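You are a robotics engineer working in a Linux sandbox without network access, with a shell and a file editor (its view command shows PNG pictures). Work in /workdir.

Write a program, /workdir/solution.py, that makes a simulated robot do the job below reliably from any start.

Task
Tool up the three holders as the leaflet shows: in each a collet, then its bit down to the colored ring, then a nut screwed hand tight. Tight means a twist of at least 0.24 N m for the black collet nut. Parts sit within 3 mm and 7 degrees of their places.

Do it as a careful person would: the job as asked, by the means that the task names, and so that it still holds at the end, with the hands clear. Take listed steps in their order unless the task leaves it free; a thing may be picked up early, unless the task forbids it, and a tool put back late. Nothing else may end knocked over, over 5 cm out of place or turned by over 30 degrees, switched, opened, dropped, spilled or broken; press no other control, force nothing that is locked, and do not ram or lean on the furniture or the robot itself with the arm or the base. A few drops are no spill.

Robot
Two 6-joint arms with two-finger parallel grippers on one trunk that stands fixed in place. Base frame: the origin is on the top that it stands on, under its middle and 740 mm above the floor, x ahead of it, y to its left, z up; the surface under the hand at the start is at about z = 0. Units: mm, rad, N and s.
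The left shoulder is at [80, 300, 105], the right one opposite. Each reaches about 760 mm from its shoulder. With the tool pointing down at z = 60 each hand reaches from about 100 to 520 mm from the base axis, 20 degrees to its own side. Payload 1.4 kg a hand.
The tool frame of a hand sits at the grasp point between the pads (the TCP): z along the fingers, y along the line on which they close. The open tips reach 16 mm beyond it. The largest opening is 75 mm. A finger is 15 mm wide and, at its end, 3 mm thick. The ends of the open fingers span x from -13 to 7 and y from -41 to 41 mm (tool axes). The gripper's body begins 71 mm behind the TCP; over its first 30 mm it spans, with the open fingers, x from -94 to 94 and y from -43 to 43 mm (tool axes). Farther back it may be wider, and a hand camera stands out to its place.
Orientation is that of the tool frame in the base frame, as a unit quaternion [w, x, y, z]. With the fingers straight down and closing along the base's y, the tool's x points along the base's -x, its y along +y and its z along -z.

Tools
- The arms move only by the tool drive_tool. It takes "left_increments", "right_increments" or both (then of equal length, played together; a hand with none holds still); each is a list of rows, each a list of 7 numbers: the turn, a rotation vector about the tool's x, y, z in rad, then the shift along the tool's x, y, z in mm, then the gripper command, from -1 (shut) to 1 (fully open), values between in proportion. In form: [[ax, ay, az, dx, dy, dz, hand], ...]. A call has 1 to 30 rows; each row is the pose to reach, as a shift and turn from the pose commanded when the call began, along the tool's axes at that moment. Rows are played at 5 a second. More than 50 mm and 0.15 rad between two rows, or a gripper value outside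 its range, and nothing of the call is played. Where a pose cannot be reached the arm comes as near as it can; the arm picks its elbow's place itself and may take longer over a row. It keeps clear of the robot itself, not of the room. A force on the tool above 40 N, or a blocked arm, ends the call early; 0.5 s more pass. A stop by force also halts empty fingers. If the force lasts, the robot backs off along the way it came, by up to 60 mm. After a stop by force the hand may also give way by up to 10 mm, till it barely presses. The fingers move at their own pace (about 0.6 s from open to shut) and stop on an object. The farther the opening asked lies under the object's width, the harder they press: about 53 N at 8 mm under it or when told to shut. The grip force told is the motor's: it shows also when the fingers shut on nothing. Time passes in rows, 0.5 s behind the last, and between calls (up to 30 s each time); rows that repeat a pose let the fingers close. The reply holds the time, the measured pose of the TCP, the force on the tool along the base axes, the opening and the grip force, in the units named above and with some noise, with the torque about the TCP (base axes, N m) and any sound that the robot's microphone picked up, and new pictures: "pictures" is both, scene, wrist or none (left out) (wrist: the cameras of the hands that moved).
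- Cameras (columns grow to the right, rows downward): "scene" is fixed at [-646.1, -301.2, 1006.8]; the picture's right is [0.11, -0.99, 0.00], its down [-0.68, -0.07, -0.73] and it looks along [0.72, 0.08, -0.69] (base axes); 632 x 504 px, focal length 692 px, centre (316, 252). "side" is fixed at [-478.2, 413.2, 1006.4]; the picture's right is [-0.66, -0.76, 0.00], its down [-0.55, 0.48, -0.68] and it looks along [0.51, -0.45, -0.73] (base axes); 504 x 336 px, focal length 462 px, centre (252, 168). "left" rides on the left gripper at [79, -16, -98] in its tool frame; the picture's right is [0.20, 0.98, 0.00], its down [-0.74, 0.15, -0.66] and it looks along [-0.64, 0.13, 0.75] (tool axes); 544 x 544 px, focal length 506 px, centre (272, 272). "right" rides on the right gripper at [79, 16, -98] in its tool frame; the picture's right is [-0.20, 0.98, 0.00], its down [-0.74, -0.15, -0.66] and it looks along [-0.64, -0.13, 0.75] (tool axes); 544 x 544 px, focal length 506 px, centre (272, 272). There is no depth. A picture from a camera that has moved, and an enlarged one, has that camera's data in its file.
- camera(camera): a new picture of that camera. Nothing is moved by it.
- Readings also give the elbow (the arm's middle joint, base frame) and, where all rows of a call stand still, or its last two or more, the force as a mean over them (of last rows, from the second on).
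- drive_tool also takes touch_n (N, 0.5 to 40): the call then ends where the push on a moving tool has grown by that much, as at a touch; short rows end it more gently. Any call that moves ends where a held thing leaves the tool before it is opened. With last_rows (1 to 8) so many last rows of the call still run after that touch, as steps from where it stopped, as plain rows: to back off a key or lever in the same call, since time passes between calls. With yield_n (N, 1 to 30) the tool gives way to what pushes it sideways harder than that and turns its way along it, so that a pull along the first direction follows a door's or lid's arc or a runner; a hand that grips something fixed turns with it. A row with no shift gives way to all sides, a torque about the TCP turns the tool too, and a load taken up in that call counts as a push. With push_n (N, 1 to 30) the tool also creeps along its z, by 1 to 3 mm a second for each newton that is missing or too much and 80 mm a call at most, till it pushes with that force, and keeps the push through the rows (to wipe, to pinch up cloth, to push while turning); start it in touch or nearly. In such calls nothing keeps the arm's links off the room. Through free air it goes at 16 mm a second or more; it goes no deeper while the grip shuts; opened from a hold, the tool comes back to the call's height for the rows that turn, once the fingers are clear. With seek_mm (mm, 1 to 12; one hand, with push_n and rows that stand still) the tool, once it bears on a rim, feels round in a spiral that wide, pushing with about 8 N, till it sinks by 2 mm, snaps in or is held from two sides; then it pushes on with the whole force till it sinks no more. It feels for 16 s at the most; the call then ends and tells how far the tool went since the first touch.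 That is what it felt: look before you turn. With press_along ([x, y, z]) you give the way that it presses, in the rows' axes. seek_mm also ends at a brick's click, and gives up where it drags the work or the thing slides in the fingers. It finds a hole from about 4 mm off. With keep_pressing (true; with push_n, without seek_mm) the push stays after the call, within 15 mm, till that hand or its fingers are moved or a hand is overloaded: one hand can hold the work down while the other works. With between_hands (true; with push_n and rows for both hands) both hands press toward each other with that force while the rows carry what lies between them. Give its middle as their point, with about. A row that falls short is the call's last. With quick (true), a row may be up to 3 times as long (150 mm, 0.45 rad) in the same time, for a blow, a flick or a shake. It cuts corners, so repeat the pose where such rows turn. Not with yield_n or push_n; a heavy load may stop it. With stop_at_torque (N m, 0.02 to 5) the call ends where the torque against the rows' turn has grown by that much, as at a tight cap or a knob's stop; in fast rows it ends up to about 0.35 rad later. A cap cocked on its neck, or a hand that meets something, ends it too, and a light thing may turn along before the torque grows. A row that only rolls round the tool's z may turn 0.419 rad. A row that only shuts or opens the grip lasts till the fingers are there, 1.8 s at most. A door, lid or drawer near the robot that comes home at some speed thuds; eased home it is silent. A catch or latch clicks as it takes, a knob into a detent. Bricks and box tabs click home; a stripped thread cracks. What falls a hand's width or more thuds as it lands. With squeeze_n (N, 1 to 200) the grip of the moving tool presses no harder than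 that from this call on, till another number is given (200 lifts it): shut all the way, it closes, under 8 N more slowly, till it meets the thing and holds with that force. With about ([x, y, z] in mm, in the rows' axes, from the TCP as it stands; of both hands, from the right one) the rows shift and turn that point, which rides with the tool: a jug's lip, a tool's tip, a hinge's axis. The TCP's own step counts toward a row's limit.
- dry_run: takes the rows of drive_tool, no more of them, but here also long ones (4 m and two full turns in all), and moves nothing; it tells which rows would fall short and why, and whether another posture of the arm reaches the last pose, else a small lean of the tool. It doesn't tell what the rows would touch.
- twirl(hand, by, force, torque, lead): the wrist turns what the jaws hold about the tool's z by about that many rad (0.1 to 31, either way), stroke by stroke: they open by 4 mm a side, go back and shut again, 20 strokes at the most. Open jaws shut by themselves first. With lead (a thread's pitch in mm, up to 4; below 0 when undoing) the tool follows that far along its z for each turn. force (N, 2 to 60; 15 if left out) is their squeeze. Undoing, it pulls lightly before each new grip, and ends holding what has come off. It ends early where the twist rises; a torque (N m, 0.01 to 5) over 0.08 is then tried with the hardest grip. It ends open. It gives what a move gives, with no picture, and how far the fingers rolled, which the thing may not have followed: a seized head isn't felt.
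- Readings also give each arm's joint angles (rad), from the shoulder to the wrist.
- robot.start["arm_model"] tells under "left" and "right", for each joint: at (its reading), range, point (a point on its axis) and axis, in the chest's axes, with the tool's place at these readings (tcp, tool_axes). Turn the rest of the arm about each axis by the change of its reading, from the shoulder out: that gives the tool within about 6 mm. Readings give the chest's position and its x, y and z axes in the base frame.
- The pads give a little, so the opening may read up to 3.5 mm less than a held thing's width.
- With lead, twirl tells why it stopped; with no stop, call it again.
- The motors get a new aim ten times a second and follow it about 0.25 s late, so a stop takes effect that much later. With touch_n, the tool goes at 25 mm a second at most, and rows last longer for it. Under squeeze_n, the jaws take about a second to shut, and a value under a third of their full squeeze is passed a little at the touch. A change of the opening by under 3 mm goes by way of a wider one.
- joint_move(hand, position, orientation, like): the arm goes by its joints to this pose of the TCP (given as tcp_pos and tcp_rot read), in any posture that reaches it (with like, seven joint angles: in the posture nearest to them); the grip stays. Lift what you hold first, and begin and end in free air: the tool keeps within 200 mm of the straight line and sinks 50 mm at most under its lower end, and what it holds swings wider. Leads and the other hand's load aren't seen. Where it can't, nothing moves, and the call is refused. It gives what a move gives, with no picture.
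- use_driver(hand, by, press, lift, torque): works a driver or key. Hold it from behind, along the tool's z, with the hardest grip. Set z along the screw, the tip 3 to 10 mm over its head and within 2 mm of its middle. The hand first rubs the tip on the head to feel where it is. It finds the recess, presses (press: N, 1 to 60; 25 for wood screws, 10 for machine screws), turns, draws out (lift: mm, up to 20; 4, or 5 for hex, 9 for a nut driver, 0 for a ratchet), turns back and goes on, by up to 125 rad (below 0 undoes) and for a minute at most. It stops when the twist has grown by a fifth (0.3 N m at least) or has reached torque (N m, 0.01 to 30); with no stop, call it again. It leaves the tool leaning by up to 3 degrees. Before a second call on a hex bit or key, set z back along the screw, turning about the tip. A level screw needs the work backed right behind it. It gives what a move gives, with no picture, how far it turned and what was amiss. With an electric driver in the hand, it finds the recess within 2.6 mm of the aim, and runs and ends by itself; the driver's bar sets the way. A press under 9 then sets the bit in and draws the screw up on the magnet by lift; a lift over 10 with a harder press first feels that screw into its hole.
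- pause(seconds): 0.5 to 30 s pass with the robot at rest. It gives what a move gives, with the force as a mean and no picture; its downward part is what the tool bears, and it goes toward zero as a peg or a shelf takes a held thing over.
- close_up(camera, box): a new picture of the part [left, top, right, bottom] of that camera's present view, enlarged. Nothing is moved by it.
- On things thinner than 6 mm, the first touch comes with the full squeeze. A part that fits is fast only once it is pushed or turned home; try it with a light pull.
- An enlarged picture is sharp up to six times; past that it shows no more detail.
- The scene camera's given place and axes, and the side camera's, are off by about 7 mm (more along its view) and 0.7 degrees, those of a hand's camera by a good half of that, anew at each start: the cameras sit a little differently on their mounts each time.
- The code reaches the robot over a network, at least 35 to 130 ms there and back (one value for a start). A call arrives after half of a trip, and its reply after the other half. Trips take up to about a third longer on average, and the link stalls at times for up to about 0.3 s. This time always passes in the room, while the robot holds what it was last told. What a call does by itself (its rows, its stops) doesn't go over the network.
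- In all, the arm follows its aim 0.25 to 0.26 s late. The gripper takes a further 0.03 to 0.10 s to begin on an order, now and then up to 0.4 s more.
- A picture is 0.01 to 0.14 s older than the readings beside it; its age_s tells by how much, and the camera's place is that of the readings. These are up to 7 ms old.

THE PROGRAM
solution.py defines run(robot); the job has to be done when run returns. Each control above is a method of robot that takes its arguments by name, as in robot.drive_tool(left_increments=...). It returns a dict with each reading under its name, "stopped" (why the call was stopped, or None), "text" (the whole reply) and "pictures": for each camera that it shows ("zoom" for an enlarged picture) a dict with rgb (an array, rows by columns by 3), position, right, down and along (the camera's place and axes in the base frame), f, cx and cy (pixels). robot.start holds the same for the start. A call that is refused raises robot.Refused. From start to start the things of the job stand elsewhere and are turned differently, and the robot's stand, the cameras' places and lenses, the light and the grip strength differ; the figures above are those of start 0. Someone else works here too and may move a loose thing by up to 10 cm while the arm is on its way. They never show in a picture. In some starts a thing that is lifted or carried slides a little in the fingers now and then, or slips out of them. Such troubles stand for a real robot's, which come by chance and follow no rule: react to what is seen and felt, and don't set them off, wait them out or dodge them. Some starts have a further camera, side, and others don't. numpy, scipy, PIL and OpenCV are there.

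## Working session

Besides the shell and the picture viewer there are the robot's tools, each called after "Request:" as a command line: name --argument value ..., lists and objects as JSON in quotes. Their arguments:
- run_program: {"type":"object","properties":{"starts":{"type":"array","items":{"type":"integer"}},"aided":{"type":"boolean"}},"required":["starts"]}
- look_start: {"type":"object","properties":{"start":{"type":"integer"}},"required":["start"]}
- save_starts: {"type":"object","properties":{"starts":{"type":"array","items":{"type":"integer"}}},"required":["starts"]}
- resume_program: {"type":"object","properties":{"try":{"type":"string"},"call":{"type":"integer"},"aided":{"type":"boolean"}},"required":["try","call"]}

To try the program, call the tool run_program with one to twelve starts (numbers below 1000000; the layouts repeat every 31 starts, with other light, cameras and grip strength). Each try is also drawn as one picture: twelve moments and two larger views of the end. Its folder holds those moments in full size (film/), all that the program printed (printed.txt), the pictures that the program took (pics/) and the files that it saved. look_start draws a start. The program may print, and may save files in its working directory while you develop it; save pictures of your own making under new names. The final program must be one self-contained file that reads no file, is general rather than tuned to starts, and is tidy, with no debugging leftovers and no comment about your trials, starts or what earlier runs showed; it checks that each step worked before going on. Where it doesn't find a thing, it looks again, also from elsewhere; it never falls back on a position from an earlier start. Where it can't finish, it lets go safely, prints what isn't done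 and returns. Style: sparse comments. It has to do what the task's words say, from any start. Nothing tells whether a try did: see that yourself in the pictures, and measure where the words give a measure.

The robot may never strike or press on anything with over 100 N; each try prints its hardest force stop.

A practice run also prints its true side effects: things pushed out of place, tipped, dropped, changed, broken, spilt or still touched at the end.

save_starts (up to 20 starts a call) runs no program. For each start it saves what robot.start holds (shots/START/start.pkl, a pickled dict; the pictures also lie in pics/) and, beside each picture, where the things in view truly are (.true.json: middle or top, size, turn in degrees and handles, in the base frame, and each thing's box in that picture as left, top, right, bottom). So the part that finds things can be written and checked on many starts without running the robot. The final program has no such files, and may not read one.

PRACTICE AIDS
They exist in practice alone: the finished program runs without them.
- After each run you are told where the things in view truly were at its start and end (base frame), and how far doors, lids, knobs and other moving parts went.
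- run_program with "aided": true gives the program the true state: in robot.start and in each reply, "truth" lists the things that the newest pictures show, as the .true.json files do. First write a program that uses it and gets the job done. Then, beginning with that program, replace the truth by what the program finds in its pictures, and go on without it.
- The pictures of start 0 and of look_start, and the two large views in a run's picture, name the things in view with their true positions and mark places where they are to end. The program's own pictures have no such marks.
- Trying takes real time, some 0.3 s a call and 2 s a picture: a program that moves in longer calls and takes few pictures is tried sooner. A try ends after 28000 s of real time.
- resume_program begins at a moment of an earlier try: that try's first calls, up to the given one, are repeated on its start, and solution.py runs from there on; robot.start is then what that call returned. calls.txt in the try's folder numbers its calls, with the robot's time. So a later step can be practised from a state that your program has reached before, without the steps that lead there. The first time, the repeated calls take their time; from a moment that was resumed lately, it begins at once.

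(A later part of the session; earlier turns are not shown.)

Request:
run_program --starts '[3066,3035,2008,3029,1004,80,86,1003]' --aided true

```text
start 3066: the program ran to its end; ended at 32 s after 19 calls; force stops 0; side effects: none; picture: runs/047_start3066/film.png
truly, at the start (base frame, mm): spring collet middle [248.0, -309.0, 16.0], turned 75.0 degrees; spring collet middle [115.0, 75.0, 16.0], turned -65.0 degrees; spring collet middle [273.0, 183.0, 16.0], turned 145.0 degrees; blue drill bit middle [226.0, 42.0, 36.0], turned -45.0 degrees; green sanding drum middle [262.0, 7.0, 33.0], turned -45.0 degrees; red ball probe middle [191.0, 78.0, 34.0], turned -45.0 degrees; black collet nut middle [490.0, -341.0, 11.0], turned -151.0 degrees; black collet nut middle [600.0, -521.0, 11.0], turned 83.0 degrees; black collet nut middle [650.0, -388.0, 11.0], turned -96.0 degrees; tooling leaflet middle [556.0, -77.0, 133.0], turned -55.0 degrees
truly, at the end (base frame, mm): spring collet middle [248.0, -309.0, 16.0], turned 75.0 degrees; spring collet middle [115.0, 75.0, 16.0], turned -65.0 degrees; spring collet middle [273.0, 183.0, 16.0], turned 145.0 degrees; blue drill bit middle [226.0, 42.0, 36.0], turned -45.0 degrees; green sanding drum middle [262.0, 7.0, 33.0], turned -45.0 degrees; red ball probe middle [191.0, 78.0, 34.0], turned -45.0 degrees; black collet nut middle [490.0, -341.0, 11.0], turned -151.0 degrees; black collet nut middle [600.0, -521.0, 11.0], turned 83.0 degrees; black collet nut middle [650.0, -388.0, 11.0], turned -96.0 degrees; tooling leaflet middle [556.0, -77.0, 133.0], turned -55.0 degrees
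SAY stand-in-rack [-270.34   49.63] ['blue', 'green', 'red'] n 3 3 ok [] leaflet 2
calls 19 time 32.4

start 3035: the program ran to its end; ended at 49 s after 31 calls; force stops 0; side effects: none; picture: runs/047_start3035/film.png
truly, at the start (base frame, mm): spring collet middle [248.0, -309.0, 16.0], turned 75.0 degrees; spring collet middle [115.0, 75.0, 16.0], turned -65.0 degrees; spring collet middle [273.0, 183.0, 16.0], turned 145.0 degrees; blue drill bit middle [226.0, 42.0, 36.0], turned -45.0 degrees; green sanding drum middle [262.0, 7.0, 33.0], turned -45.0 degrees; red ball probe middle [191.0, 78.0, 34.0], turned -45.0 degrees; black collet nut middle [490.0, -341.0, 11.0], turned -151.0 degrees; black collet nut middle [600.0, -521.0, 11.0], turned 83.0 degrees; black collet nut middle [650.0, -388.0, 11.0], turned -96.0 degrees; tooling leaflet middle [556.0, -77.0, 133.0], turned -55.0 degrees
truly, at the end (base frame, mm): spring collet middle [248.0, -309.0, 16.0], turned 75.0 degrees; spring collet middle [115.0, 75.0, 16.0], turned -65.0 degrees; spring collet middle [273.0, 183.0, 16.0], turned 145.0 degrees; blue drill bit middle [226.0, 42.0, 36.0], turned -45.0 degrees; green sanding drum middle [262.0, 7.0, 33.0], turned -45.0 degrees; red ball probe middle [191.0, 78.0, 34.0], turned -45.0 degrees; black collet nut middle [490.0, -341.0, 11.0], turned -151.0 degrees; black collet nut middle [600.0, -521.0, 11.0], turned 83.0 degrees; black collet nut middle [650.0, -388.0, 11.0], turned -96.0 degrees; tooling leaflet middle [556.0, -77.0, 133.0], turned -55.0 degrees
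SAY stand-in-rack [-269.45   49.73] ['blue', 'green', 'red'] n 3 3 ok [] leaflet 1
calls 31 time 49.2

start 2008: the program ran to its end; ended at 39 s after 34 calls; force stops 0; side effects: none; picture: runs/047_start2008/film.png
truly, at the start (base frame, mm): spring collet middle [312.0, -214.0, 16.0], turned 102.0 degrees; spring collet middle [243.0, -123.0, 16.0], turned 105.0 degrees; spring collet middle [335.0, -58.0, 16.0], turned -34.0 degrees; blue drill bit middle [297.0, 42.0, 36.0], turned -45.0 degrees; green sanding drum middle [332.0, 7.0, 33.0], turned -45.0 degrees; red ball probe middle [262.0, 78.0, 34.0], turned -45.0 degrees; black collet nut middle [598.0, -322.0, 11.0], turned -132.0 degrees; black collet nut middle [505.0, -75.0, 11.0], turned -93.0 degrees; black collet nut middle [526.0, -535.0, 11.0], turned 158.0 degrees; tooling leaflet middle [642.0, 35.0, 133.0], turned -44.0 degrees
truly, at the end (base frame, mm): spring collet middle [312.0, -214.0, 16.0], turned 102.0 degrees; spring collet middle [243.0, -123.0, 16.0], turned 105.0 degrees; spring collet middle [335.0, -58.0, 16.0], turned -34.0 degrees; blue drill bit middle [297.0, 42.0, 36.0], turned -45.0 degrees; green sanding drum middle [332.0, 7.0, 33.0], turned -45.0 degrees; red ball probe middle [262.0, 78.0, 34.0], turned -45.0 degrees; black collet nut middle [598.0, -322.0, 11.0], turned -132.0 degrees; black collet nut middle [505.0, -75.0, 11.0], turned -93.0 degrees; black collet nut middle [526.0, -535.0, 11.0], turned 158.0 degrees; tooling leaflet middle [642.0, 35.0, 133.0], turned -44.0 degrees
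SAY stand-in-rack [-269.67   50.02] ['blue', 'green', 'red'] n 3 3 ok [] leaflet 1
calls 34 time 38.5

start 3029: the program ran to its end; ended at 45 s after 33 calls; force stops 0; side effects: none; picture: runs/047_start3029/film.png
truly, at the start (base frame, mm): spring collet middle [284.0, -36.0, 16.0], turned 28.0 degrees; spring collet middle [290.0, 61.0, 16.0], turned -64.0 degrees; spring collet middle [82.0, 124.0, 16.0], turned 87.0 degrees; blue drill bit middle [191.0, 7.0, 36.0], turned -45.0 degrees; green sanding drum middle [226.0, -28.0, 33.0], turned -45.0 degrees; red ball probe middle [156.0, 42.0, 34.0], turned -45.0 degrees; black collet nut middle [373.0, -112.0, 11.0], turned 18.0 degrees; black collet nut middle [442.0, -441.0, 11.0], turned -89.0 degrees; black collet nut middle [559.0, -450.0, 11.0], turned -36.0 degrees; tooling leaflet middle [569.0, -57.0, 133.0], turned -38.0 degrees
truly, at the end (base frame, mm): spring collet middle [284.0, -36.0, 16.0], turned 28.0 degrees; spring collet middle [290.0, 61.0, 16.0], turned -64.0 degrees; spring collet middle [82.0, 124.0, 16.0], turned 87.0 degrees; blue drill bit middle [191.0, 7.0, 36.0], turned -45.0 degrees; green sanding drum middle [226.0, -28.0, 33.0], turned -45.0 degrees; red ball probe middle [156.0, 42.0, 34.0], turned -45.0 degrees; black collet nut middle [373.0, -112.0, 11.0], turned 18.0 degrees; black collet nut middle [442.0, -441.0, 11.0], turned -89.0 degrees; black collet nut middle [559.0, -450.0, 11.0], turned -36.0 degrees; tooling leaflet middle [569.0, -57.0, 133.0], turned -38.0 degrees
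SAY stand-in-rack [-270.54   50.65] ['blue', 'green', 'red'] n 3 3 BAD ['nut[419, -113, 10]'] leaflet 46
calls 33 time 45.2

start 1004: the program ran to its end; ended at 76 s after 36 calls; force stops 0; side effects: none; picture: runs/047_start1004/film.png
truly, at the start (base frame, mm): spring collet middle [64.0, 69.0, 16.0], turned -9.0 degrees; spring collet middle [283.0, 260.0, 16.0], turned 152.0 degrees; spring collet middle [252.0, 141.0, 16.0], turned 175.0 degrees; blue drill bit middle [230.0, 90.0, 36.0], turned 0.0 degrees; green sanding drum middle [280.0, 90.0, 33.0], turned 0.0 degrees; red ball probe middle [180.0, 90.0, 34.0], turned 0.0 degrees; black collet nut middle [398.0, -80.0, 11.0], turned 9.0 degrees; black collet nut middle [557.0, -75.0, 11.0], turned -88.0 degrees; black collet nut middle [758.0, -110.0, 11.0], turned -53.0 degrees; tooling leaflet middle [554.0, 256.0, 133.0], turned 18.0 degrees
truly, at the end (base frame, mm): spring collet middle [64.0, 69.0, 16.0], turned -9.0 degrees; spring collet middle [283.0, 260.0, 16.0], turned 152.0 degrees; spring collet middle [252.0, 141.0, 16.0], turned 175.0 degrees; blue drill bit middle [230.0, 90.0, 36.0], turned 0.0 degrees; green sanding drum middle [280.0, 90.0, 33.0], turned 0.0 degrees; red ball probe middle [180.0, 90.0, 34.0], turned 0.0 degrees; black collet nut middle [398.0, -80.0, 11.0], turned 9.0 degrees; black collet nut middle [557.0, -75.0, 11.0], turned -88.0 degrees; black collet nut middle [758.0, -110.0, 11.0], turned -53.0 degrees; tooling leaflet middle [554.0, 256.0, 133.0], turned 18.0 degrees
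SAY stand-in-rack [-270.26   50.13] ['blue', 'green', 'red'] n 2 3 ok [] leaflet 1
calls 36 time 75.5

start 80: the program ran to its end; ended at 91 s after 50 calls; force stops 0; side effects: none; picture: runs/047_start80/film.png
truly, at the start (base frame, mm): spring collet middle [414.0, 21.0, 16.0], turned 133.0 degrees; spring collet middle [278.0, -211.0, 16.0], turned -29.0 degrees; spring collet middle [452.0, -25.0, 16.0], turned 135.0 degrees; blue drill bit middle [262.0, 78.0, 36.0], turned -45.0 degrees; green sanding drum middle [297.0, 42.0, 33.0], turned -45.0 degrees; red ball probe middle [226.0, 113.0, 34.0], turned -45.0 degrees; black collet nut middle [723.0, -485.0, 11.0], turned 23.0 degrees; black collet nut middle [327.0, -185.0, 11.0], turned 171.0 degrees; black collet nut middle [490.0, -371.0, 11.0], turned -162.0 degrees; tooling leaflet middle [587.0, 95.0, 133.0], turned -51.0 degrees
truly, at the end (base frame, mm): spring collet middle [414.0, 21.0, 16.0], turned 133.0 degrees; spring collet middle [278.0, -211.0, 16.0], turned -29.0 degrees; spring collet middle [452.0, -25.0, 16.0], turned 135.0 degrees; blue drill bit middle [262.0, 78.0, 36.0], turned -45.0 degrees; green sanding drum middle [297.0, 42.0, 33.0], turned -45.0 degrees; red ball probe middle [226.0, 113.0, 34.0], turned -45.0 degrees; black collet nut middle [723.0, -485.0, 11.0], turned 23.0 degrees; black collet nut middle [327.0, -185.0, 11.0], turned 171.0 degrees; black collet nut middle [490.0, -371.0, 11.0], turned -162.0 degrees; tooling leaflet middle [587.0, 95.0, 133.0], turned -51.0 degrees
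SAY stand-in-rack [-270.99   49.05] ['blue', 'green', 'red'] n 3 3 ok [] leaflet 6
calls 50 time 91.4

start 86: the program ran to its end; ended at 24 s after 22 calls; force stops 0; side effects: none; picture: runs/047_start86/film.png
truly, at the start (base frame, mm): spring collet middle [312.0, -214.0, 16.0], turned 102.0 degrees; spring collet middle [243.0, -123.0, 16.0], turned 105.0 degrees; spring collet middle [335.0, -58.0, 16.0], turned -34.0 degrees; blue drill bit middle [297.0, 42.0, 36.0], turned -45.0 degrees; green sanding drum middle [332.0, 7.0, 33.0], turned -45.0 degrees; red ball probe middle [262.0, 78.0, 34.0], turned -45.0 degrees; black collet nut middle [598.0, -322.0, 11.0], turned -132.0 degrees; black collet nut middle [505.0, -75.0, 11.0], turned -93.0 degrees; black collet nut middle [526.0, -535.0, 11.0], turned 158.0 degrees; tooling leaflet middle [642.0, 35.0, 133.0], turned -44.0 degrees
truly, at the end (base frame, mm): spring collet middle [312.0, -214.0, 16.0], turned 102.0 degrees; spring collet middle [243.0, -123.0, 16.0], turned 105.0 degrees; spring collet middle [335.0, -58.0, 16.0], turned -34.0 degrees; blue drill bit middle [297.0, 42.0, 36.0], turned -45.0 degrees; green sanding drum middle [332.0, 7.0, 33.0], turned -45.0 degrees; red ball probe middle [262.0, 78.0, 34.0], turned -45.0 degrees; black collet nut middle [598.0, -322.0, 11.0], turned -132.0 degrees; black collet nut middle [505.0, -75.0, 11.0], turned -93.0 degrees; black collet nut middle [526.0, -535.0, 11.0], turned 158.0 degrees; tooling leaflet middle [642.0, 35.0, 133.0], turned -44.0 degrees
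SAY stand-in-rack [-270.24   49.42] ['blue', 'green', 'red'] n 3 3 ok [] leaflet 10
calls 22 time 24.0

start 1003: the program ran to its end; ended at 37 s after 34 calls; force stops 0; side effects: none; picture: runs/047_start1003/film.png
truly, at the start (base frame, mm): spring collet middle [179.0, 134.0, 16.0], turned 173.0 degrees; spring collet middle [229.0, -92.0, 16.0], turned 83.0 degrees; spring collet middle [298.0, 39.0, 16.0], turned 174.0 degrees; blue drill bit middle [226.0, 42.0, 36.0], turned -45.0 degrees; green sanding drum middle [262.0, 7.0, 33.0], turned -45.0 degrees; red ball probe middle [191.0, 78.0, 34.0], turned -45.0 degrees; black collet nut middle [337.0, -339.0, 11.0], turned 24.0 degrees; black collet nut middle [624.0, -365.0, 11.0], turned 52.0 degrees; black collet nut middle [567.0, -225.0, 11.0], turned 99.0 degrees; tooling leaflet middle [634.0, -44.0, 133.0], turned -37.0 degrees
truly, at the end (base frame, mm): spring collet middle [179.0, 134.0, 16.0], turned 173.0 degrees; spring collet middle [229.0, -92.0, 16.0], turned 83.0 degrees; spring collet middle [298.0, 39.0, 16.0], turned 174.0 degrees; blue drill bit middle [226.0, 42.0, 36.0], turned -45.0 degrees; green sanding drum middle [262.0, 7.0, 33.0], turned -45.0 degrees; red ball probe middle [191.0, 78.0, 34.0], turned -45.0 degrees; black collet nut middle [337.0, -339.0, 11.0], turned 24.0 degrees; black collet nut middle [624.0, -365.0, 11.0], turned 52.0 degrees; black collet nut middle [567.0, -225.0, 11.0], turned 99.0 degrees; tooling leaflet middle [634.0, -44.0, 133.0], turned -37.0 degrees
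SAY stand-in-rack [-269.43   49.43] ['blue', 'green', 'red'] n 4 3 BAD ['collet[727, 332, 16]'] leaflet 5
calls 34 time 36.8
```

```bash
cd /workdir && for s in 3029 80; do echo == $s; grep -h "^ADD\|^RING\|^CHECK>\|look_at\|nb=[346] " runs/047_start$s/log.txt | sed 's/moved.*|u|/u/' | tr -s ' ' | cut -c1-90 | awk '/^RING/{printf "%s ", $5":"$6$7","$8","$9; r=1; next} {if(r)print ""; r=0; print}' | head -70 | paste -sd'|' | fold -w 220; done; echo == 1003; grep -B1 "^ADD" runs/047_start1003/log.txt | grep -B1 "\[7[0-9][0-9]\.[0-9]* *3" | cut -c1-130; echo; for s in 3066 3035 2008 3029 1004 80 86 1003; do awk '/^CHECK</{c=1;next} /^CHECK>/{c=0; printf "; "} c&&/fit#/{printf "%s/%s ", $6, $8}' runs/047_start$s/log.txt; grep "^RING.* 2 " runs/047_start$s/log.txt | tail -1 | tr -s ' '; done
```

```text
== 3029
 fit#0 call 1 nb=4 score 0.16 n 1214 u 1.5| fit#1 call 2 nb=4 score 0.33 n 1278 u 2.2| fit#2 call 3 nb=3 score 0.54 n 153 u 2.5|1:-50[0.,0.,0.] 1:0[0.,0.,0.] 1:50[0.,0.,0.] | fit#3 call 4 nb=3 score 0.47 n 157 u 4.9|1:-5
0[0.,0.,0.] 1:0[0.,0.,0.] 1:50[0.,0.,0.] | fit#4 call 5 nb=3 score 0.94 n 157 u 1.4|1:-50[0.,0.,0.] 1:0[0.,0.,0.] 1:50[0.,1.,0.] |ADD call 6 scene 0 [ 82.17 113.93 -0. ] 0.938326 227|ADD call 7 scene 0 [290.14 54.12 0. ]
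 0.9434783 230|ADD call 8 scene 0 [284.76 -41.73 0. ] 0.9230769 234|ADD call 13 scene 0 [ 373.24 -117.22 -0. ] 0.9537572 173|ADD call 15 scene 0 [ 443.8 -445. 0. ] 0.9494382 178| fit#15 call 15 nb=4 score 0.88 n 415 u 5.
5| fit#16 call 15 nb=4 score 0.46 n 803 u 0.2| fit#17 call 15 nb=4 score 0.59 n 29 u 0.1| fit#18 call 15 nb=4 score 0.88 n 414 u 6.8| fit#19 call 15 nb=4 score 0.59 n 29 u 0.1| fit#20 call 15 nb=4 score 0.47 n 802 u 0.2|
 fit#21 call 16 nb=3 score 0.43 n 78 u 1.4|1:-50[0.,0.,0.] 1:0[0.,0.,0.] 1:50[0.,0.,0.] | fit#22 call 16 nb=4 score 0.05 n 1033 u 2.5| fit#23 call 16 nb=4 score 0.07 n 1128 u 2.9| fit#24 call 16 nb=3 score 0.26 n 145 u 3
.5|1:-50[0.,0.,0.] 1:0[0.,0.,0.] 1:50[0.,0.,0.] | fit#25 call 16 nb=3 score 0.16 n 157 u 3.9|1:-50[0.,0.,0.] 1:0[0.,0.,0.] 1:50[0.,0.,0.] | fit#26 call 16 nb=3 score 0.25 n 157 u 4.3|1:-50[0.,0.,0.] 1:0[0.,0.,0.] 1:50[0.
,0.,0.] |> look_at call 18 t 13|ADD call 19 right 1 [612.53 -10.01 -0.61] 0.5706017 347| fit#31 call 19 nb=4 score 0.43 n 503 u 1.9| fit#32 call 20 nb=3 score 0.51 n 75 u 3.1|1:-50[0.,0.,0.] 1:0[0.,0.,0.] 1:50[0.,0.,0.] 
| fit#33 call 21 nb=3 score 0.35 n 96 u 1.0|1:-50[0.,0.,0.] 1:0[0.,0.,0.] 1:50[0.,0.,0.] | fit#34 call 22 nb=3 score 0.52 n 89 u 1.8|1:-50[0.,0.,0.] 1:0[0.,0.,0.] 1:50[0.,0.,0.] |ADD call 22 right 0 [419.04 -82.69 0. ] 0
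.6741573 178|> look_at call 22 t 17| fit#37 call 25 nb=4 score 0.12 n 1288 u 4.5| fit#38 call 25 nb=4 score 0.20 n 930 u 2.9| fit#39 call 26 nb=3 score 0.35 n 143 u 3.4|1:-50[0.,0.,0.] 1:0[0.,0.,0.] 1:50[0.,0.,0.] | fit#
40 call 27 nb=3 score 0.31 n 146 u 4.6|1:-50[0.,0.,0.] 1:0[0.,0.,0.] 1:50[0.,0.,0.] | fit#41 call 28 nb=3 score 0.90 n 157 u 5.5|1:-50[0.,0.,1.] 1:0[1.,0.,0.] 1:50[0.,1.,0.] |ADD call 28 right 3 [190.28 16.77 -0.76] 0.89
97968 157| fit#42 call 29 nb=6 score 0.83 n 464 u 1.1| fit#44 call 30 nb=4 score 0.91 n 1288 u 0.9| fit#45 call 30 nb=4 score 0.71 n 1129 u 0.1| fit#46 call 30 nb=4 score 0.75 n 1069 u 0.1|ADD call 30 scene 4 [ 349.71 -2
09.22 -0.79] 0.90922576 1288|> look_at call 30 t 28| fit#47 call 31 nb=4 score 0.89 n 1081 u 6.3|CHECK> {0, -85, 85} True| fit#57 call 33 nb=6 score 0.60 n 225 u 4.6|2:50.0[0.,0.93,0. 
== 80
 fit#0 call 1 nb=4 score 0.82 n 1284 u 2.5| fit#1 call 1 nb=4 score 0.69 n 1083 u 0.3| fit#2 call 1 nb=4 score 0.61 n 1150 u 0.0|ADD call 1 scene 4 [ 408.69 -149.99 2.36] 0.81864685 1284| fit#3 call 2 nb=3 score 0.49 n 1
57 u 2.2|1:-50[0.,0.,0.] 1:0[0.,0.,0.] 1:50[0.,0.,0.] | fit#4 call 3 nb=3 score 0.90 n 157 u 1.1|1:-50[0.,1.,0.] 1:0[0.,0.,0.] 1:50[0.,0.,0.] |ADD call 5 scene 0 [403.64 19.74 -0. ] 0.86773765 224|ADD call 6 scene 0 [441
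.95 -25.6 -0. ] 0.8666618 226|ADD call 10 scene 0 [ 318.35 -188. 0. ] 0.95084095 132|ADD call 12 scene 0 [ 482.76 -372.52 0. ] 0.9585799 169|ADD call 13 scene 0 [ 716.1 -484.89 -0. ] 0.98876405 178| fit#16 call 13 nb=3 s
core 0.37 n 142 u 2.0|1:-50[0.,0.,0.] 1:0[0.,0.,0.] 1:50[0.,0.,0.] | fit#17 call 13 nb=3 score 0.53 n 109 u 2.0|1:-50[0.,0.,0.] 1:0[0.,0.,0.] 1:50[0.,0.,0.] | fit#18 call 13 nb=3 score 0.34 n 157 u 3.8|1:-50[0.,0.,0.] 1:
0[0.,0.,0.] 1:50[0.,0.,0.] |> look_at call 15 t 9|ADD call 16 right 1 [577.91 102.79 -0.88] 0.91510457 237| fit#23 call 17 nb=3 score 0.20 n 125 u 2.0|1:-50[0.,0.,0.] 1:0[0.,0.,0.] 1:50[0.,0.,0.] | fit#24 call 18 nb=3 sc
ore 0.52 n 74 u 1.8|1:-50[0.,0.,0.] 1:0[0.,0.,0.] 1:50[0.,0.,0.] | fit#25 call 19 nb=3 score 0.24 n 107 u 1.8|1:-50[0.,0.,0.] 1:0[0.,0.,0.] 1:50[0.,0.,0.] |> look_at call 19 t 12| fit#26 call 20 nb=4 score 0.76 n 1263 u 
1.4|CHECK> {0, -85, 85} True| fit#33 call 20 nb=3 score 0.46 n 118 u 3.4|1:-50[0.,0.,0.] 1:0[0.,0.,0.] 1:50[0.,0.,0.] |> look_at call 20 t 18| fit#34 call 21 nb=4 score 0.80 n 1261 u 1.0|ADD call 22 right 0 [ 274.03 -212
.23 -0. ] 0.84644866 228|> look_at call 22 t 21| fit#39 call 23 nb=4 score 0.79 n 1240 u 1.4| fit#41 call 24 nb=3 score 0.71 n 79 u 3.5|1:-50[0.,0.,0.] 1:0[0.,0.,0.] 1:50[0.,0.,0.] | fit#42 call 25 nb=3 score 0.35 n 157 
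u 2.0|1:-50[0.,0.,0.] 1:0[0.,0.,0.] 1:50[0.,0.,0.] | fit#43 call 26 nb=3 score 0.51 n 130 u 4.1|1:-50[0.,0.,0.] 1:0[0.,0.,0.] 1:50[0.,0.,0.] |> look_at call 26 t 29| fit#44 call 27 nb=3 score 0.34 n 130 u 2.1|1:-50[0.,0.
,0.] 1:0[0.,0.,0.] 1:50[0.,0.,0.] | fit#45 call 27 nb=3 score 0.41 n 130 u 4.4|1:-50[0.,0.,0.] 1:0[0.,0.,0.] 1:50[0.,0.,0.] | fit#46 call 27 nb=3 score 0.39 n 157 u 3.5|1:-50[0.,0.,0.] 1:0[0.,0.,0.] 1:50[0.,0.,0.] | fit#
47 call 28 nb=4 score 0.83 n 1288 u 0.7| fit#49 call 29 nb=3 score 0.47 n 57 u 1.5|1:-50[0.,0.,0.] 1:0[0.,0.,0.] 1:50[0.,0.,0.] | fit#50 call 30 nb=3 score 0.89 n 157 u 0.5|1:-50[0.,0.,0.] 1:0[0.,0.,0.] 1:50[0.,1.,0.] |>
 look_at call 30 t 34| fit#51 call 31 nb=4 score 0.84 n 688 u 1.0|> look_at call 31 t 43| fit#54 call 32 nb=4 score 0.81 n 1246 u 1.5| fit#57 call 33 nb=3 score 0.36 n 111 u 4.4|1:-50[0.,0.,0.] 1:0[0.,0.,0.] 1:50[0.,0.,0
.] | fit#58 call 33 nb=3 score 0.28 n 157 u 1.5|1:-50[0.,0.,0.] 1:0[0.,0.,0.] 1:50[0.,0.,0.] |> look_at call 33 t 46| fit#59 call 34 nb=4 score 0.78 n 927 u 0.6| fit#62 call 35 nb=3 score 0.64 n 79 u 3.3|1:-50[0.,0.,0.] 
1:0[0.,0.,0.] 1:50[0.,0.,0.] | fit#63 call 36 nb=3 score 0.46 n 121 u 4.4|1:-50[0.,0.,0.] 1:0[0.,0.,0.] 1:50[0.,0.,0.] | fit#64 call 37 nb=3 score 0.36 n 150 u 4.1
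== 1003
   fit#6 call 5 nb=1 score 0.56 n 219 moved [ 3.14  3.34 -0.52] [ 0.03  0.01 -0.01] |u| 1.2
ADD call 5 scene 0 [706.55 327.16   0.  ] 0.559205 219

0.83/368 0.78/371 0.78/373 ; RING call 19 right 2 0.0 [0.93 0. 0. ]
0.78/361 0.80/368 0.81/373 ; RING call 31 right 2 50.0 [0. 1. 0.]
0.80/350 0.79/360 0.82/370 ; RING call 34 right 2 0.0 [1. 0. 0.]
0.89/369 0.88/372 0.89/213 ; RING call 33 right 2 50.0 [0. 0.93 0. ]
0.90/369 0.88/368 0.90/371 ; RING call 36 right 2 -50.0 [0. 0. 0.]
0.81/356 0.76/364 0.77/363 ; RING call 50 right 2 50.0 [0. 0.93 0. ]
0.00/0 0.94/142 0.93/208 ; 0.00/0 0.00/0 ; 0.88/363 0.90/324 ; RING call 22 right 2 50.0 [0. 1. 0.]
0.77/361 0.81/367 0.77/374 ; RING call 34 right 2 50.0 [0. 1. 0.]
```

```bash
cd /workdir; ls; wc -l src/*.py; cat final.sh build.sh; ls tries | tail -5
```

```text
__pycache__
build.sh
dev
final.sh
old
pics
runs
shots
solution.py
src
start0
v
   137 src/a_geo.py
   251 src/b_fit.py
   117 src/c_things.py
   225 src/d_est.py
   242 src/e_arm.py
   394 src/f_bench.py
   215 src/g_plan.py
   576 src/h_job.py
  2157 total
#!/bin/bash
cd /workdir; cat src/[a-y]_*.py > solution.py; python3 -m py_compile solution.py
#!/bin/bash
# usage: build.sh [experiment.py]   (practice build with logging)
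cd /workdir; cat src/[a-y]_*.py $1 dev/dbg.py > solution.py; python3 -m py_compile solution.pyls: cannot access 'tries': No such file or directory
```

```bash
cd /workdir; cat src/a_geo.py src/b_fit.py src/c_things.py
```

```text
"""Tools up three holders: a collet, then its bit, then a nut screwed hand tight."""
import itertools
import math
from collections import namedtuple
from contextlib import suppress
from functools import cached_property, partial

import cv2
import numpy as np
from numpy.linalg import inv, norm
from scipy.spatial.transform import Rotation

UP = np.array([0., 0., 1.])
RNG = np.random.default_rng(0)


class Trouble(Exception):
    """A step did not work."""


# ---------------------------------------------------------------- geometry

def rx(a):
    c, s = math.cos(a), math.sin(a)
    return np.array([[1, 0, 0], [0, c, -s], [0, s, c]])


def ry(a):
    c, s = math.cos(a), math.sin(a)
    return np.array([[c, 0, s], [0, 1, 0], [-s, 0, c]])


def rz(a):
    c, s = math.cos(a), math.sin(a)
    return np.array([[c, -s, 0], [s, c, 0], [0, 0, 1]])


def turn(vector):
    return cv2.Rodrigues(np.asarray(vector, float))[0]


def rotvec(R):
    return Rotation.from_matrix(R).as_rotvec()


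def pose(p=(0, 0, 0), R=np.eye(3)):
    T = np.eye(4)
    T[:3, :3], T[:3, 3] = R, p
    return T


def apply(T, X):
    return np.asarray(X, float) @ T[:3, :3].T + T[:3, 3]


def shifted(T, d):
    return pose(T[:3, 3] + d, T[:3, :3])


def about(centre, R):
    return pose(centre - R @ centre, R)


def unit(v):
    return v / np.maximum(norm(v, axis=-1, keepdims=True), 1e-9)


def wrap(a):
    return (a + math.pi) % (2 * math.pi) - math.pi


def between(a, b):
    """The least rotation that takes direction a to direction b."""
    axis = np.cross(a, b)
    return turn(unit(axis) * math.atan2(norm(axis), a @ b))


def downward(yaw, tilt):
    """Fingers down, then tipped forward by tilt."""
    return rz(yaw) @ ry(math.pi - tilt)


LOW = np.array([-2.583, -1.536, 0.035, -1.536, 0.035, -2.059])
HIGH = np.array([3.019, 2.059, 3.054, 1.536, 3.107, 2.059])
LINKS = np.array([(60, 0, 105), (20, 0, 0), (0, 0, 264), (245, 0, 60), (73.95, 0, 0), (0, 0, 0)])
AXES = [2, 1, 1, 1, 2, 0]
FLANGE = pose((166.33, 0, -44), ry(math.pi / 2))


def senses(side):
    return np.array([side, 1, 1, 1, -side, side])


def chain(side, q):
    """Frames of the six joints and of the tool; side is 1 for the right arm, -1 for the left."""
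    angles = np.moveaxis((q - np.array([0, 0, 1, 0, 1, 0]) * math.pi / 2) * senses(side), -1, 0)
    frames, T = [], pose((0, -300 * side, 0))
    for link, axis, c, s in zip(LINKS, AXES, np.cos(angles), np.sin(angles)):
        step = np.tile(pose(link), c.shape + (1, 1))
        i, j = (axis + 1) % 3, (axis + 2) % 3
        step[..., i, i], step[..., i, j], step[..., j, i], step[..., j, j] = c, -s, s, c
        T = T @ step
        frames.append(T)
    return frames + [T @ FLANGE]


def forward(side, q):
    return chain(side, q)[-1]


def inverse(side, T, margin=0.03):
    R = T[:3, :3]
    w = apply(T, (-44, 0, -166.33)) - (60, -300 * side, 105)
    heading = math.atan2(w[1], w[0])
    B = rz(-heading) @ R
    pitch, swing = math.atan2(-B[2, 2], B[0, 2]), math.asin(min(1, max(-1, B[1, 2])))
    u = math.hypot(w[0], w[1]) - 73.95 * math.cos(pitch) - 20
    v = w[2] + 73.95 * math.sin(pitch)
    fore = math.hypot(245, 60)
    c = (u * u + v * v - 264 ** 2 - fore ** 2) / (2 * 264 * fore)
    if abs(c) > 0.985:
        return None
    bend = math.acos(c)
    q2 = math.atan2(u, v) - math.atan2(fore * math.sin(bend), 264 + fore * c)
    q3 = bend + math.atan2(60, 245)
    C = (ry(pitch) @ rz(swing)).T @ B @ ry(-math.pi / 2)
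    q = np.array([side * heading, q2, q3, pitch - q2 - q3 + math.pi / 2,
                  math.pi / 2 - side * swing, side * math.atan2(C[2, 1], C[1, 1])])
    return q if np.all((q > LOW + margin) & (q < HIGH - margin)) else None


def jacobian(side, q, point=None):
    F = chain(side, q)
    point = F[6][:3, 3] if point is None else point
    axes = np.array([f[:3, axis] for f, axis in zip(F, AXES)]) * senses(side)[:, None]
    return np.vstack([np.cross(axes, [point - f[:3, 3] for f in F[:6]]).T, axes.T])


# ---------------------------------------------------------------- fitting outlines to pictures

def segment(a, b, step):
    a, b = np.array(a, float), np.array(b, float)
    n = max(3, round(norm(b - a) / step))
    return np.hstack([a + (np.arange(n)[:, None] + 0.5) / n * (b - a), np.tile(unit(b - a), (n, 1))])


def from_cylinder(X, radius, bottom, top):
    out, over = np.hypot(X[..., 0], X[..., 1]) - radius, np.maximum(X[..., 2] - top, bottom - X[..., 2])
    return np.hypot(np.maximum(out, 0), np.maximum(over, 0)) + np.minimum(np.maximum(out, over), 0)


class Lathe:
    """A turned body: its section as (r, z), and which corners and walls of it show as edges."""

    def __init__(self, section, rings, walls=(), at=(0, 0, 0)):
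        self.section, self.rings, self.walls = np.array(section, float), rings, walls
        self.at = np.array(at, float)
        corners = self.section + np.where(self.section[:, :1] == 0, (-1, 26), (0, 26))
        solid = cv2.fillPoly(np.zeros((550, 150), np.uint8), [np.int32(corners * 80)], 1, shift=4)
        self.solid = cv2.erode(solid, np.ones((3, 3), np.uint8)) > 0

    def edges(self, eye):
        out = []
        for r, z in self.section[self.rings]:
            a = np.linspace(0, 2 * math.pi, int(24 + 2 * r), endpoint=False)
            c, s = np.cos(a), np.sin(a)
            out.append(np.c_[r * c, r * s, z + 0 * a, -s, c, 0 * a])
        e = eye - self.at
        for (r0, z0), (r1, z1) in (self.section[i:i + 2] for i in self.walls):
            half = math.acos(np.clip((r0 + (r1 - r0) / (z1 - z0) * (e[2] - z0)) / norm(e[:2]), -1, 1))
            for a in math.atan2(e[1], e[0]) + np.array([-half, half]):
                out.append(segment(rz(a) @ (r0, 0, z0), rz(a) @ (r1, 0, z1), 2))
        return np.vstack(out) + np.r_[self.at, 0, 0, 0]

    def holds(self, X):
        X = X - self.at
        r, z = np.hypot(X[..., 0], X[..., 1]) * 5 + 0.5, X[..., 2] * 5 + 130.5
        return self.solid[np.clip(z, 0, 549).astype(int), np.minimum(r, 149).astype(int)]

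    def distance(self, X):
        r, z = self.section.T
        shoulder, X = z[r > r.max() - 0.5].max(), X - self.at
        return np.minimum(from_cylinder(X, r.max(), z.min(), shoulder),
                          from_cylinder(X, r[z > shoulder].max(initial=0), z.min(), z.max()))


class Block:
    def __init__(self, length, width, height):
        self.half, self.height = np.array([length, width, height]) / 2, height

    def edges(self, eye):
        x, y, h = self.half
        return np.vstack([line for z in (0, 2 * h) for s in (-1, 1) for line in (
            segment((5 - x, s * y, z), (x - 5, s * y, z), 5), segment((s * x, 4 - y, z), (s * x, y - 4, z), 5))])

    def holds(self, X):
        return (abs(X - UP * self.half) < self.half - 0.15).all(-1)

    def distance(self, X):
        d = abs(X - UP * self.half) - self.half
        return norm(np.maximum(d, 0), axis=-1) + np.minimum(d.max(-1), 0)


class Wire:
    """Edges that always show, as runs of points."""

    def __init__(self, runs, step):
        self.points = np.vstack([segment(a, b, step) for run in runs for a, b in zip(run, run[1:])])

    def edges(self, eye):
        return self.points

    def holds(self, X):
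        return np.zeros(X.shape[:-1], bool)


class Card(Wire):
    """The leaflet: a sheet of six panels that leans back over its foot."""

    FACE = pose((0, -96, 7), rx(-math.pi / 6))

    def __init__(self):
        runs = [[(-210, 0, -3), (210, 0, -3), (210, 0, 297), (-210, 0, 297), (-210, 0, -3)]]
        runs += [[(-202.5, 0, v), (202.5, 0, v)] for v in (7, 135, 265)]
        runs += [[(x, 0, 7), (x, 0, 265)] for x in (-202.5, -66.5, 66.5, 202.5)]
        super().__init__([apply(self.FACE, run) for run in runs], 9)

    def holds(self, X):
        return self.distance(X) < -6

    def distance(self, X):
        x, y, z = np.moveaxis(X, -1, 0)
        section = np.maximum.reduce([-apply(inv(self.FACE), X)[..., 1], z - 265, y + z / 6 - 99, -101 - y])
        ends = abs(x) - 210
        return np.hypot(np.maximum(section, 0), np.maximum(ends, 0)) + np.minimum(np.maximum(section, ends), 0) - 4


def hidden(bodies, X, eye, reach=130):
    steps = np.geomspace(0.4, reach, 56 + 800 // (len(X) + 1))
    rays = X[:, None] + unit(eye - X)[:, None] * steps[:, None]
    return np.any([body.holds(rays).any(1) for body in bodies], axis=0)


class Picture:
    def __init__(self, shot):
        self.rgb, self.f, self.centre = shot['rgb'], shot['f'], np.array([shot['cx'], shot['cy']])
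        self.size = np.array(self.rgb.shape[1::-1])
        u, _, v = np.linalg.svd(np.array([shot['right'], shot['down'], shot['along']], float).T)
        self.pose = pose(shot['position'], u @ v)

    def pixel(self, Y):
        return self.centre + self.f * Y[..., :2] / np.maximum(Y[..., 2:], 1)

    def ray(self, uv):
        xy = (np.asarray(uv) - self.centre) / self.f
        return unit(np.concatenate([xy, np.ones_like(xy[..., :1])], -1))

    def grid(self, step):
        return np.stack(np.meshgrid(*(np.arange(0, n, step) + step / 2 for n in self.size)), -1)

    def shows(self, Y, border=4):
        uv = self.pixel(Y)
        return (Y[..., 2] > 30) & ((uv > border) & (uv < self.size - border)).all(-1)

    @cached_property
    def tone(self):
        return cv2.GaussianBlur(np.sqrt(self.rgb.astype(np.float32) + 8), (0, 0), 1.0)

    @cached_property
    def gradient(self):
        gx, gy = cv2.Sobel(self.tone, -1, 1, 0) / 8, cv2.Sobel(self.tone, -1, 0, 1) / 8
        g = np.sqrt(((gx + 1j * gy) ** 2).sum(2))
        return g, np.median(abs(g))

    @cached_property
    def edge_distance(self):
        """For each of eight directions, how far it is to an edge that faces that way."""
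        g, noise = self.gradient
        gx, gy = (np.int16(np.clip(part * 50 / noise, -2e4, 2e4)) for part in (g.real, g.imag))
        edge = cv2.Canny(gx, gy, 130, 220, L2gradient=True) > 0
        facing = np.angle(g) * 8 / math.pi
        return np.array([cv2.distanceTransform(np.uint8(~edge | (abs((facing - k + 4) % 8 - 4) > 1)), cv2.DIST_L2, 3)
                         for k in range(8)])

    def nearest_edge(self, uv, normal, reach):
        """Offset along each normal to the likeliest edge, and that edge's weight from 0 to 1."""
        t = np.arange(-reach - 1, reach + 1.01, 0.5)
        profile = 0
        for k in (-1.5, 0, 1.5):
            at = np.float32(uv[:, None] + t[:, None] * normal[:, None] + k * normal[:, None, ::-1] * (1, -1) - 0.5)
            profile = profile + cv2.remap(self.tone, at, None, cv2.INTER_LINEAR, borderMode=cv2.BORDER_REPLICATE) / 3
        g = norm(profile[:, 2:] - profile[:, :-2], axis=2) / self.gradient[1]
        a, b, c, t = g[:, :-2], g[:, 1:-1], g[:, 2:], t[2:-2]
        merit = ((b >= a) & (b > c)) * np.minimum(b, 7 + 0.1 * b) * np.exp(-(t / reach) ** 2)
        i = np.arange(len(uv)), merit.argmax(1)
        offset = t[i[1]] + 0.25 * (a[i] - c[i]) / np.minimum(a[i] - 2 * b[i] + c[i], -1e-6)
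        return offset, np.where(merit[i] > 0, np.clip((b[i] - 1.5) / 3, 0, 1), 0)


class Fit:
    """The pose T of bodies in a camera's frame, found from their edges.

    spread maps six standard normal numbers to a shift and a turn about pivot, away from the guess."""

    def __init__(self, bodies, guess, pivot, spread, covered=None):
        self.bodies, self.guess, self.spread, self.covered = bodies, guess, spread, covered
        self.pivot, self.u = np.array(pivot, float), np.zeros(6)
        self.score, self.count, self.sureness = 0., 0, np.zeros((6, 6))

    @property
    def T(self):
        d = self.spread @ self.u
        return shifted(about(apply(self.guess, self.pivot), turn(d[3:])) @ self.guess, d[:3])

    @property
    def covariance(self):
        return self.spread @ inv(self.sureness / 9 + 0.01 * np.eye(6)) @ self.spread.T

    def outline(self):
        T = self.T
        eye = inv(T)[:3, 3]
        E = np.vstack([body.edges(eye) for body in self.bodies])
        E = E[~hidden(self.bodies, E[:, :3], eye)]
        return E[~self.covered(apply(T, E[:, :3]))] if self.covered and len(E) else E

    def project(self, picture, E):
        """Pixels, image normals and pixel motion per u of the points that the picture shows."""
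        T = self.T
        Y = apply(T, E[:, :3])
        keep = picture.shows(Y)
        Y = Y[keep]
        uv = picture.pixel(Y)
        normal = unit(picture.pixel(Y + 0.05 * E[keep, 3:] @ T[:3, :3].T) - uv)[:, ::-1] * (1, -1)
        moves = self.spread[:3].T + np.cross(self.spread[3:].T, (Y - apply(T, self.pivot))[:, None])
        J = picture.f / Y[:, None, 2:] * (moves[..., :2] - (Y[:, :2] / Y[:, 2:])[:, None] * moves[..., 2:])
        return uv, normal, J

    def search(self, picture, tries=3000):
        uv, normal, J = self.project(picture, self.outline())
        if len(uv) < 15:
            return self
        pick = RNG.permutation(len(uv))[:260]
        uv, J = np.float32(uv[pick].ravel()), np.float32(J[pick].transpose(1, 0, 2).reshape(6, -1))
        w, h = picture.size
        layer = np.round(np.arctan2(normal[pick, 1], normal[pick, 0]) * 8 / math.pi).astype(int) % 8 * w * h
        table = picture.edge_distance.ravel()

        def cost(U, cap):
            at = (uv + np.float32(U - self.u) @ J).astype(np.int32)
            d = table[layer + np.clip(at[:, 1::2], 0, h - 1) * w + np.clip(at[:, ::2], 0, w - 1)]
            return np.minimum(d, cap).mean(1) / cap + 0.002 * (U ** 2).sum(1)

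        U = np.vstack([self.u, RNG.normal(size=(tries, 6)) * 1.3])
        U = U[np.argsort(np.concatenate([cost(part, 9) for part in np.array_split(U, 8)]))[:160]]
        for cap, rounds in ((7, 20), (4, 30), (2.5, 30)):
            costs = cost(U, cap)
            for _ in range(rounds):
                a, b, c = (U[RNG.permutation(len(U))] for _ in range(3))
                near = norm((U[:, None] - U[np.argsort(costs)[:24]]) * norm(J, axis=1), axis=2).argmin(1)
                base = np.where(RNG.random((len(U), 1)) < 0.5, U[np.argsort(costs)[near]], c)
                trial = base + (a - b) * RNG.uniform(0, 0.9, (len(U), 1)) ** 2
                new = cost(trial, cap)
                U, costs = np.where((new < costs)[:, None], trial, U), np.minimum(new, costs)
        self.u = U[costs.argmin()]
        return self

    def refine(self, pictures, reaches=(4, 3, 2.5, 2)):
        for reach in reaches:
            E = self.outline()
            A, offset, weight = [], [], []
            for picture in pictures:
                uv, normal, J = self.project(picture, E)
                if len(uv):
                    d, w = picture.nearest_edge(uv, normal, reach)
                    A.append((J * normal[:, None]).sum(2)), offset.append(d), weight.append(w)
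            if not A:
                self.score, self.count = 0., 0
                break
            A, offset, weight = np.vstack(A), np.concatenate(offset), np.concatenate(weight)
            step = np.zeros(6)
            for scale in reach * np.array([1, 0.7, 0.5, 0.4, 0.35, 0.35]):
                w = weight / (1 + ((A @ step - offset) / scale) ** 2) ** 2
                self.sureness = A.T @ (A * w[:, None])
                step = np.linalg.solve(self.sureness + 2 * np.eye(6), A.T @ (w * offset) - 2 * self.u)
            self.u = self.u + step
            self.score, self.count = np.mean(weight * (abs(A @ step - offset) < 1.2)), len(offset)
        return self


# ---------------------------------------------------------------- the things

MOUTH = 78.0
RING_IN_STAND = 26.3
COLOURS = ('blue', 'green', 'red')  # in the order in which the leaflet gives them to the holders
HOLDER_X = (-85, 0, 85)
SLOT_X = (-50, 0, 50)
SHANK = 24.3


def holder_body(x):
    return Lathe([(0, 29), (23, 30), (23, 34), (19.5, 38), (23, 42), (23, 46), (14.6, 46), (15, 64.05), (11.95, 64.05),
                  (12.5, 77.1), (11.7, MOUTH), (10.57, MOUTH), (7.5, 54), (0, 54)], [1, 2, 4, 5, 6, 7, 8, 10, 11],
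                 [6, 8], (x, 0, 0))


def collet_body(at=(0, 0, 0)):
    return Lathe([(7.85, 0.7), (10.28, 20.4), (8.4, 21.4), (8.4, 23.4), (10.27, 23.4), (10.27, 30.07), (9.58, 31),
                  (4.33, 31), (3.21, 29.4), (3.2, 0)], [0, 1, 4, 5, 6, 7, 8], [0, 4], at)


def nut_body(at=(0, 0, 0)):
    return Lathe([(17.3, 0.4), (17.5, 17.9), (15.5, 21), (7.45, 21), (7.45, 18), (12.6, 18), (12.6, 0)],
                 [0, 1, 2, 3], [0], at)


def bit_body(colour, at=(0, 0, 0)):
    """The origin is at the underside of the ring."""
    low = [(0, -SHANK), (3, -SHANK), (3, 0), (5.94, 0), (5.94, 8.4)]
    if colour == 'blue':
        return Lathe(low + [(3, 8.4), (3, 41.4), (0, 44)], [1, 3, 4, 6], [1, 3, 5], at)
    if colour == 'green':
        return Lathe(low + [(3, 8.4), (3, 16), (5.97, 16), (5.97, 36.6), (0, 37.5)], [1, 3, 4, 7, 8], [1, 3, 7], at)
    return Lathe(low + [(1.8, 8.4), (1.8, 32), (4, 34.5), (4, 37.5), (0, 40)], [1, 3, 4], [1, 3, 5], at)


# Heights from a part's origin: its foot and top, where the fingertips end, and the edge that has to find its hole.
# seat is the height of that origin once the part lies in a holder, and play is how well it has to be aimed.
Kind = namedtuple('Kind', 'name number body width foot top low lead seat play')
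COLLET = Kind('collet', 3, collet_body, 20.5, 0, 31, 21.5, 0, 57.5, 1.0)
NUT = Kind('nut', 3, nut_body, 35, 0, 21, 4, 18, 77, 0.7)
BITS = {colour: Kind(colour + ' bit', 1, partial(bit_body, colour), 12, -SHANK, top, 1.5, -SHANK, 88.5, 0.5)
        for colour, top in zip(COLOURS, (44, 37.5, 40))}
NUT_TIGHT, PITCH = 70.7, 1.5


# The angles from upright at which a fallen bit may lean on a block.
LEANING = tuple(math.pi / 2 + rise for rise in (-0.62, -0.35, 0.35, 0.62))


def lying(kind):
    return 1.45 if kind is COLLET else math.pi / 2


def resting(kind, pitch):
    """The pose of a part that touches the table with its axis that far from upright."""
    r, z = kind.body().section.T
    return pose(UP * (r * math.sin(pitch) - z * math.cos(pitch)).max(), ry(pitch))


RACK = [Block(250, 80.1, 29.5)] + [holder_body(x) for x in HOLDER_X]
STAND = [Block(147.4, 29.3, 25.1)] + [Lathe([(0, 20), (4.47, 20), (4.47, 25.8), (0, 25.8)], [2], at=(x, 0, 0))
                                      for x in (-65.6, 65.6)]
TRAY = Block(166, 46, 11)

FINGER_RUNS = ([(7, 23.6, -50), (6.8, 7.6, -11.2), (6.7, 3, 15)],
               [(5.5, 0, 16), (-4.4, 0, 16), (-16.3, 0, 3), (-55.5, 2.8, -40)])
FINGERTIPS = FINGER_RUNS[1][:3]
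PAD = np.array([0., 0., 11.])


def finger_thickness(z):
    return np.interp(z, (-50, -11.2, 15), (23.6, 7.6, 3))


def finger_back(z):
    return np.interp(z, (-70, -40, 3, 16), (-95, -55.5, -16.3, -4.4))


def behind_fingers(X, eye, gap):
    """Which points, given in the tool's frame, the fingers or the palm hide from the eye."""
    d = X - eye

    def crossing(axis, value):
        t = (value - eye[axis]) / np.where(abs(d[:, axis]) < 1e-6, 1e-6, d[:, axis])
        return (t > 0) & (t < 1), (eye + t[:, None] * d).T

    met, (x, y, z) = crossing(0, 6.8)
    out = met & ((z < -66) | (z < 16.7) & (abs(y) > gap / 2 - 0.7) & (abs(y) < gap / 2 + finger_thickness(z) + 0.9))
    for s in (-1, 1):
        met, (x, y, z) = crossing(1, s * (gap / 2 - 0.3))
        out |= met & (z < 16.7) & (x < 7.5) & (x > finger_back(z) - 1)
    return out


def hand_spheres(side, gap):
    """Spheres (x, y, z, radius) in the tool's frame that enclose the hand and its camera."""
    finger = [(4, 1.5, 13, 3), (-2, 1.5, 13, 3), (2, 2, 6, 5), (-7, 2, 6, 5), (0, 3, -4, 7), (-14, 3, -5, 7),
              (-2, 6, -20, 10), (-27, 5, -21, 9), (-6, 9, -38, 13), (-40, 8, -40, 13),
              (-8, 12, -57, 16), (-40, 12, -58, 16), (-74, 12, -63, 17)]
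    body = [(x, s * 20, -88, 25) for x in (-16, -45, -74) for s in (-1, 1)]
    rest = [(-44, 0, -115, 36), (-44, 0, -145, 36), (88, 18 * side, -109, 17), (55, 12 * side, -116, 11),
            (20, 6 * side, -123, 11)]
    return np.array([(x, s * (gap / 2 + y), z, r) for s in (-1, 1) for x, y, z, r in finger] + body + rest, float)


# Spheres round the links, each in the frame of its joint.
LINK_SPHERES = {1: [(0, 0, 65, 42), (0, 0, 130, 38), (0, 0, 195, 42)],
                2: [(0, 0, 0, 48), (40, 0, 50, 48), (100, 0, 60, 38), (150, 0, 60, 33), (195, 0, 60, 33)],
                3: [(0, 0, 0, 40), (35, 0, 45, 34)],
                4: [(0, 0, 0, 38), (0, 0, 55, 40)]}
LINK_COUNT = sum(map(len, LINK_SPHERES.values()))
FINGER_COUNT = 26
PLINTH = Block(76, 200, 70)
MAST = np.array([(0, 0, 10, 54), (0, 0, 35, 52), (-8, 0, 70, 42), (-125, 0, 675, 80)]
                + [(12 - 0.315 * z, 0, z, 24) for z in range(100, 640, 22)], float)
```

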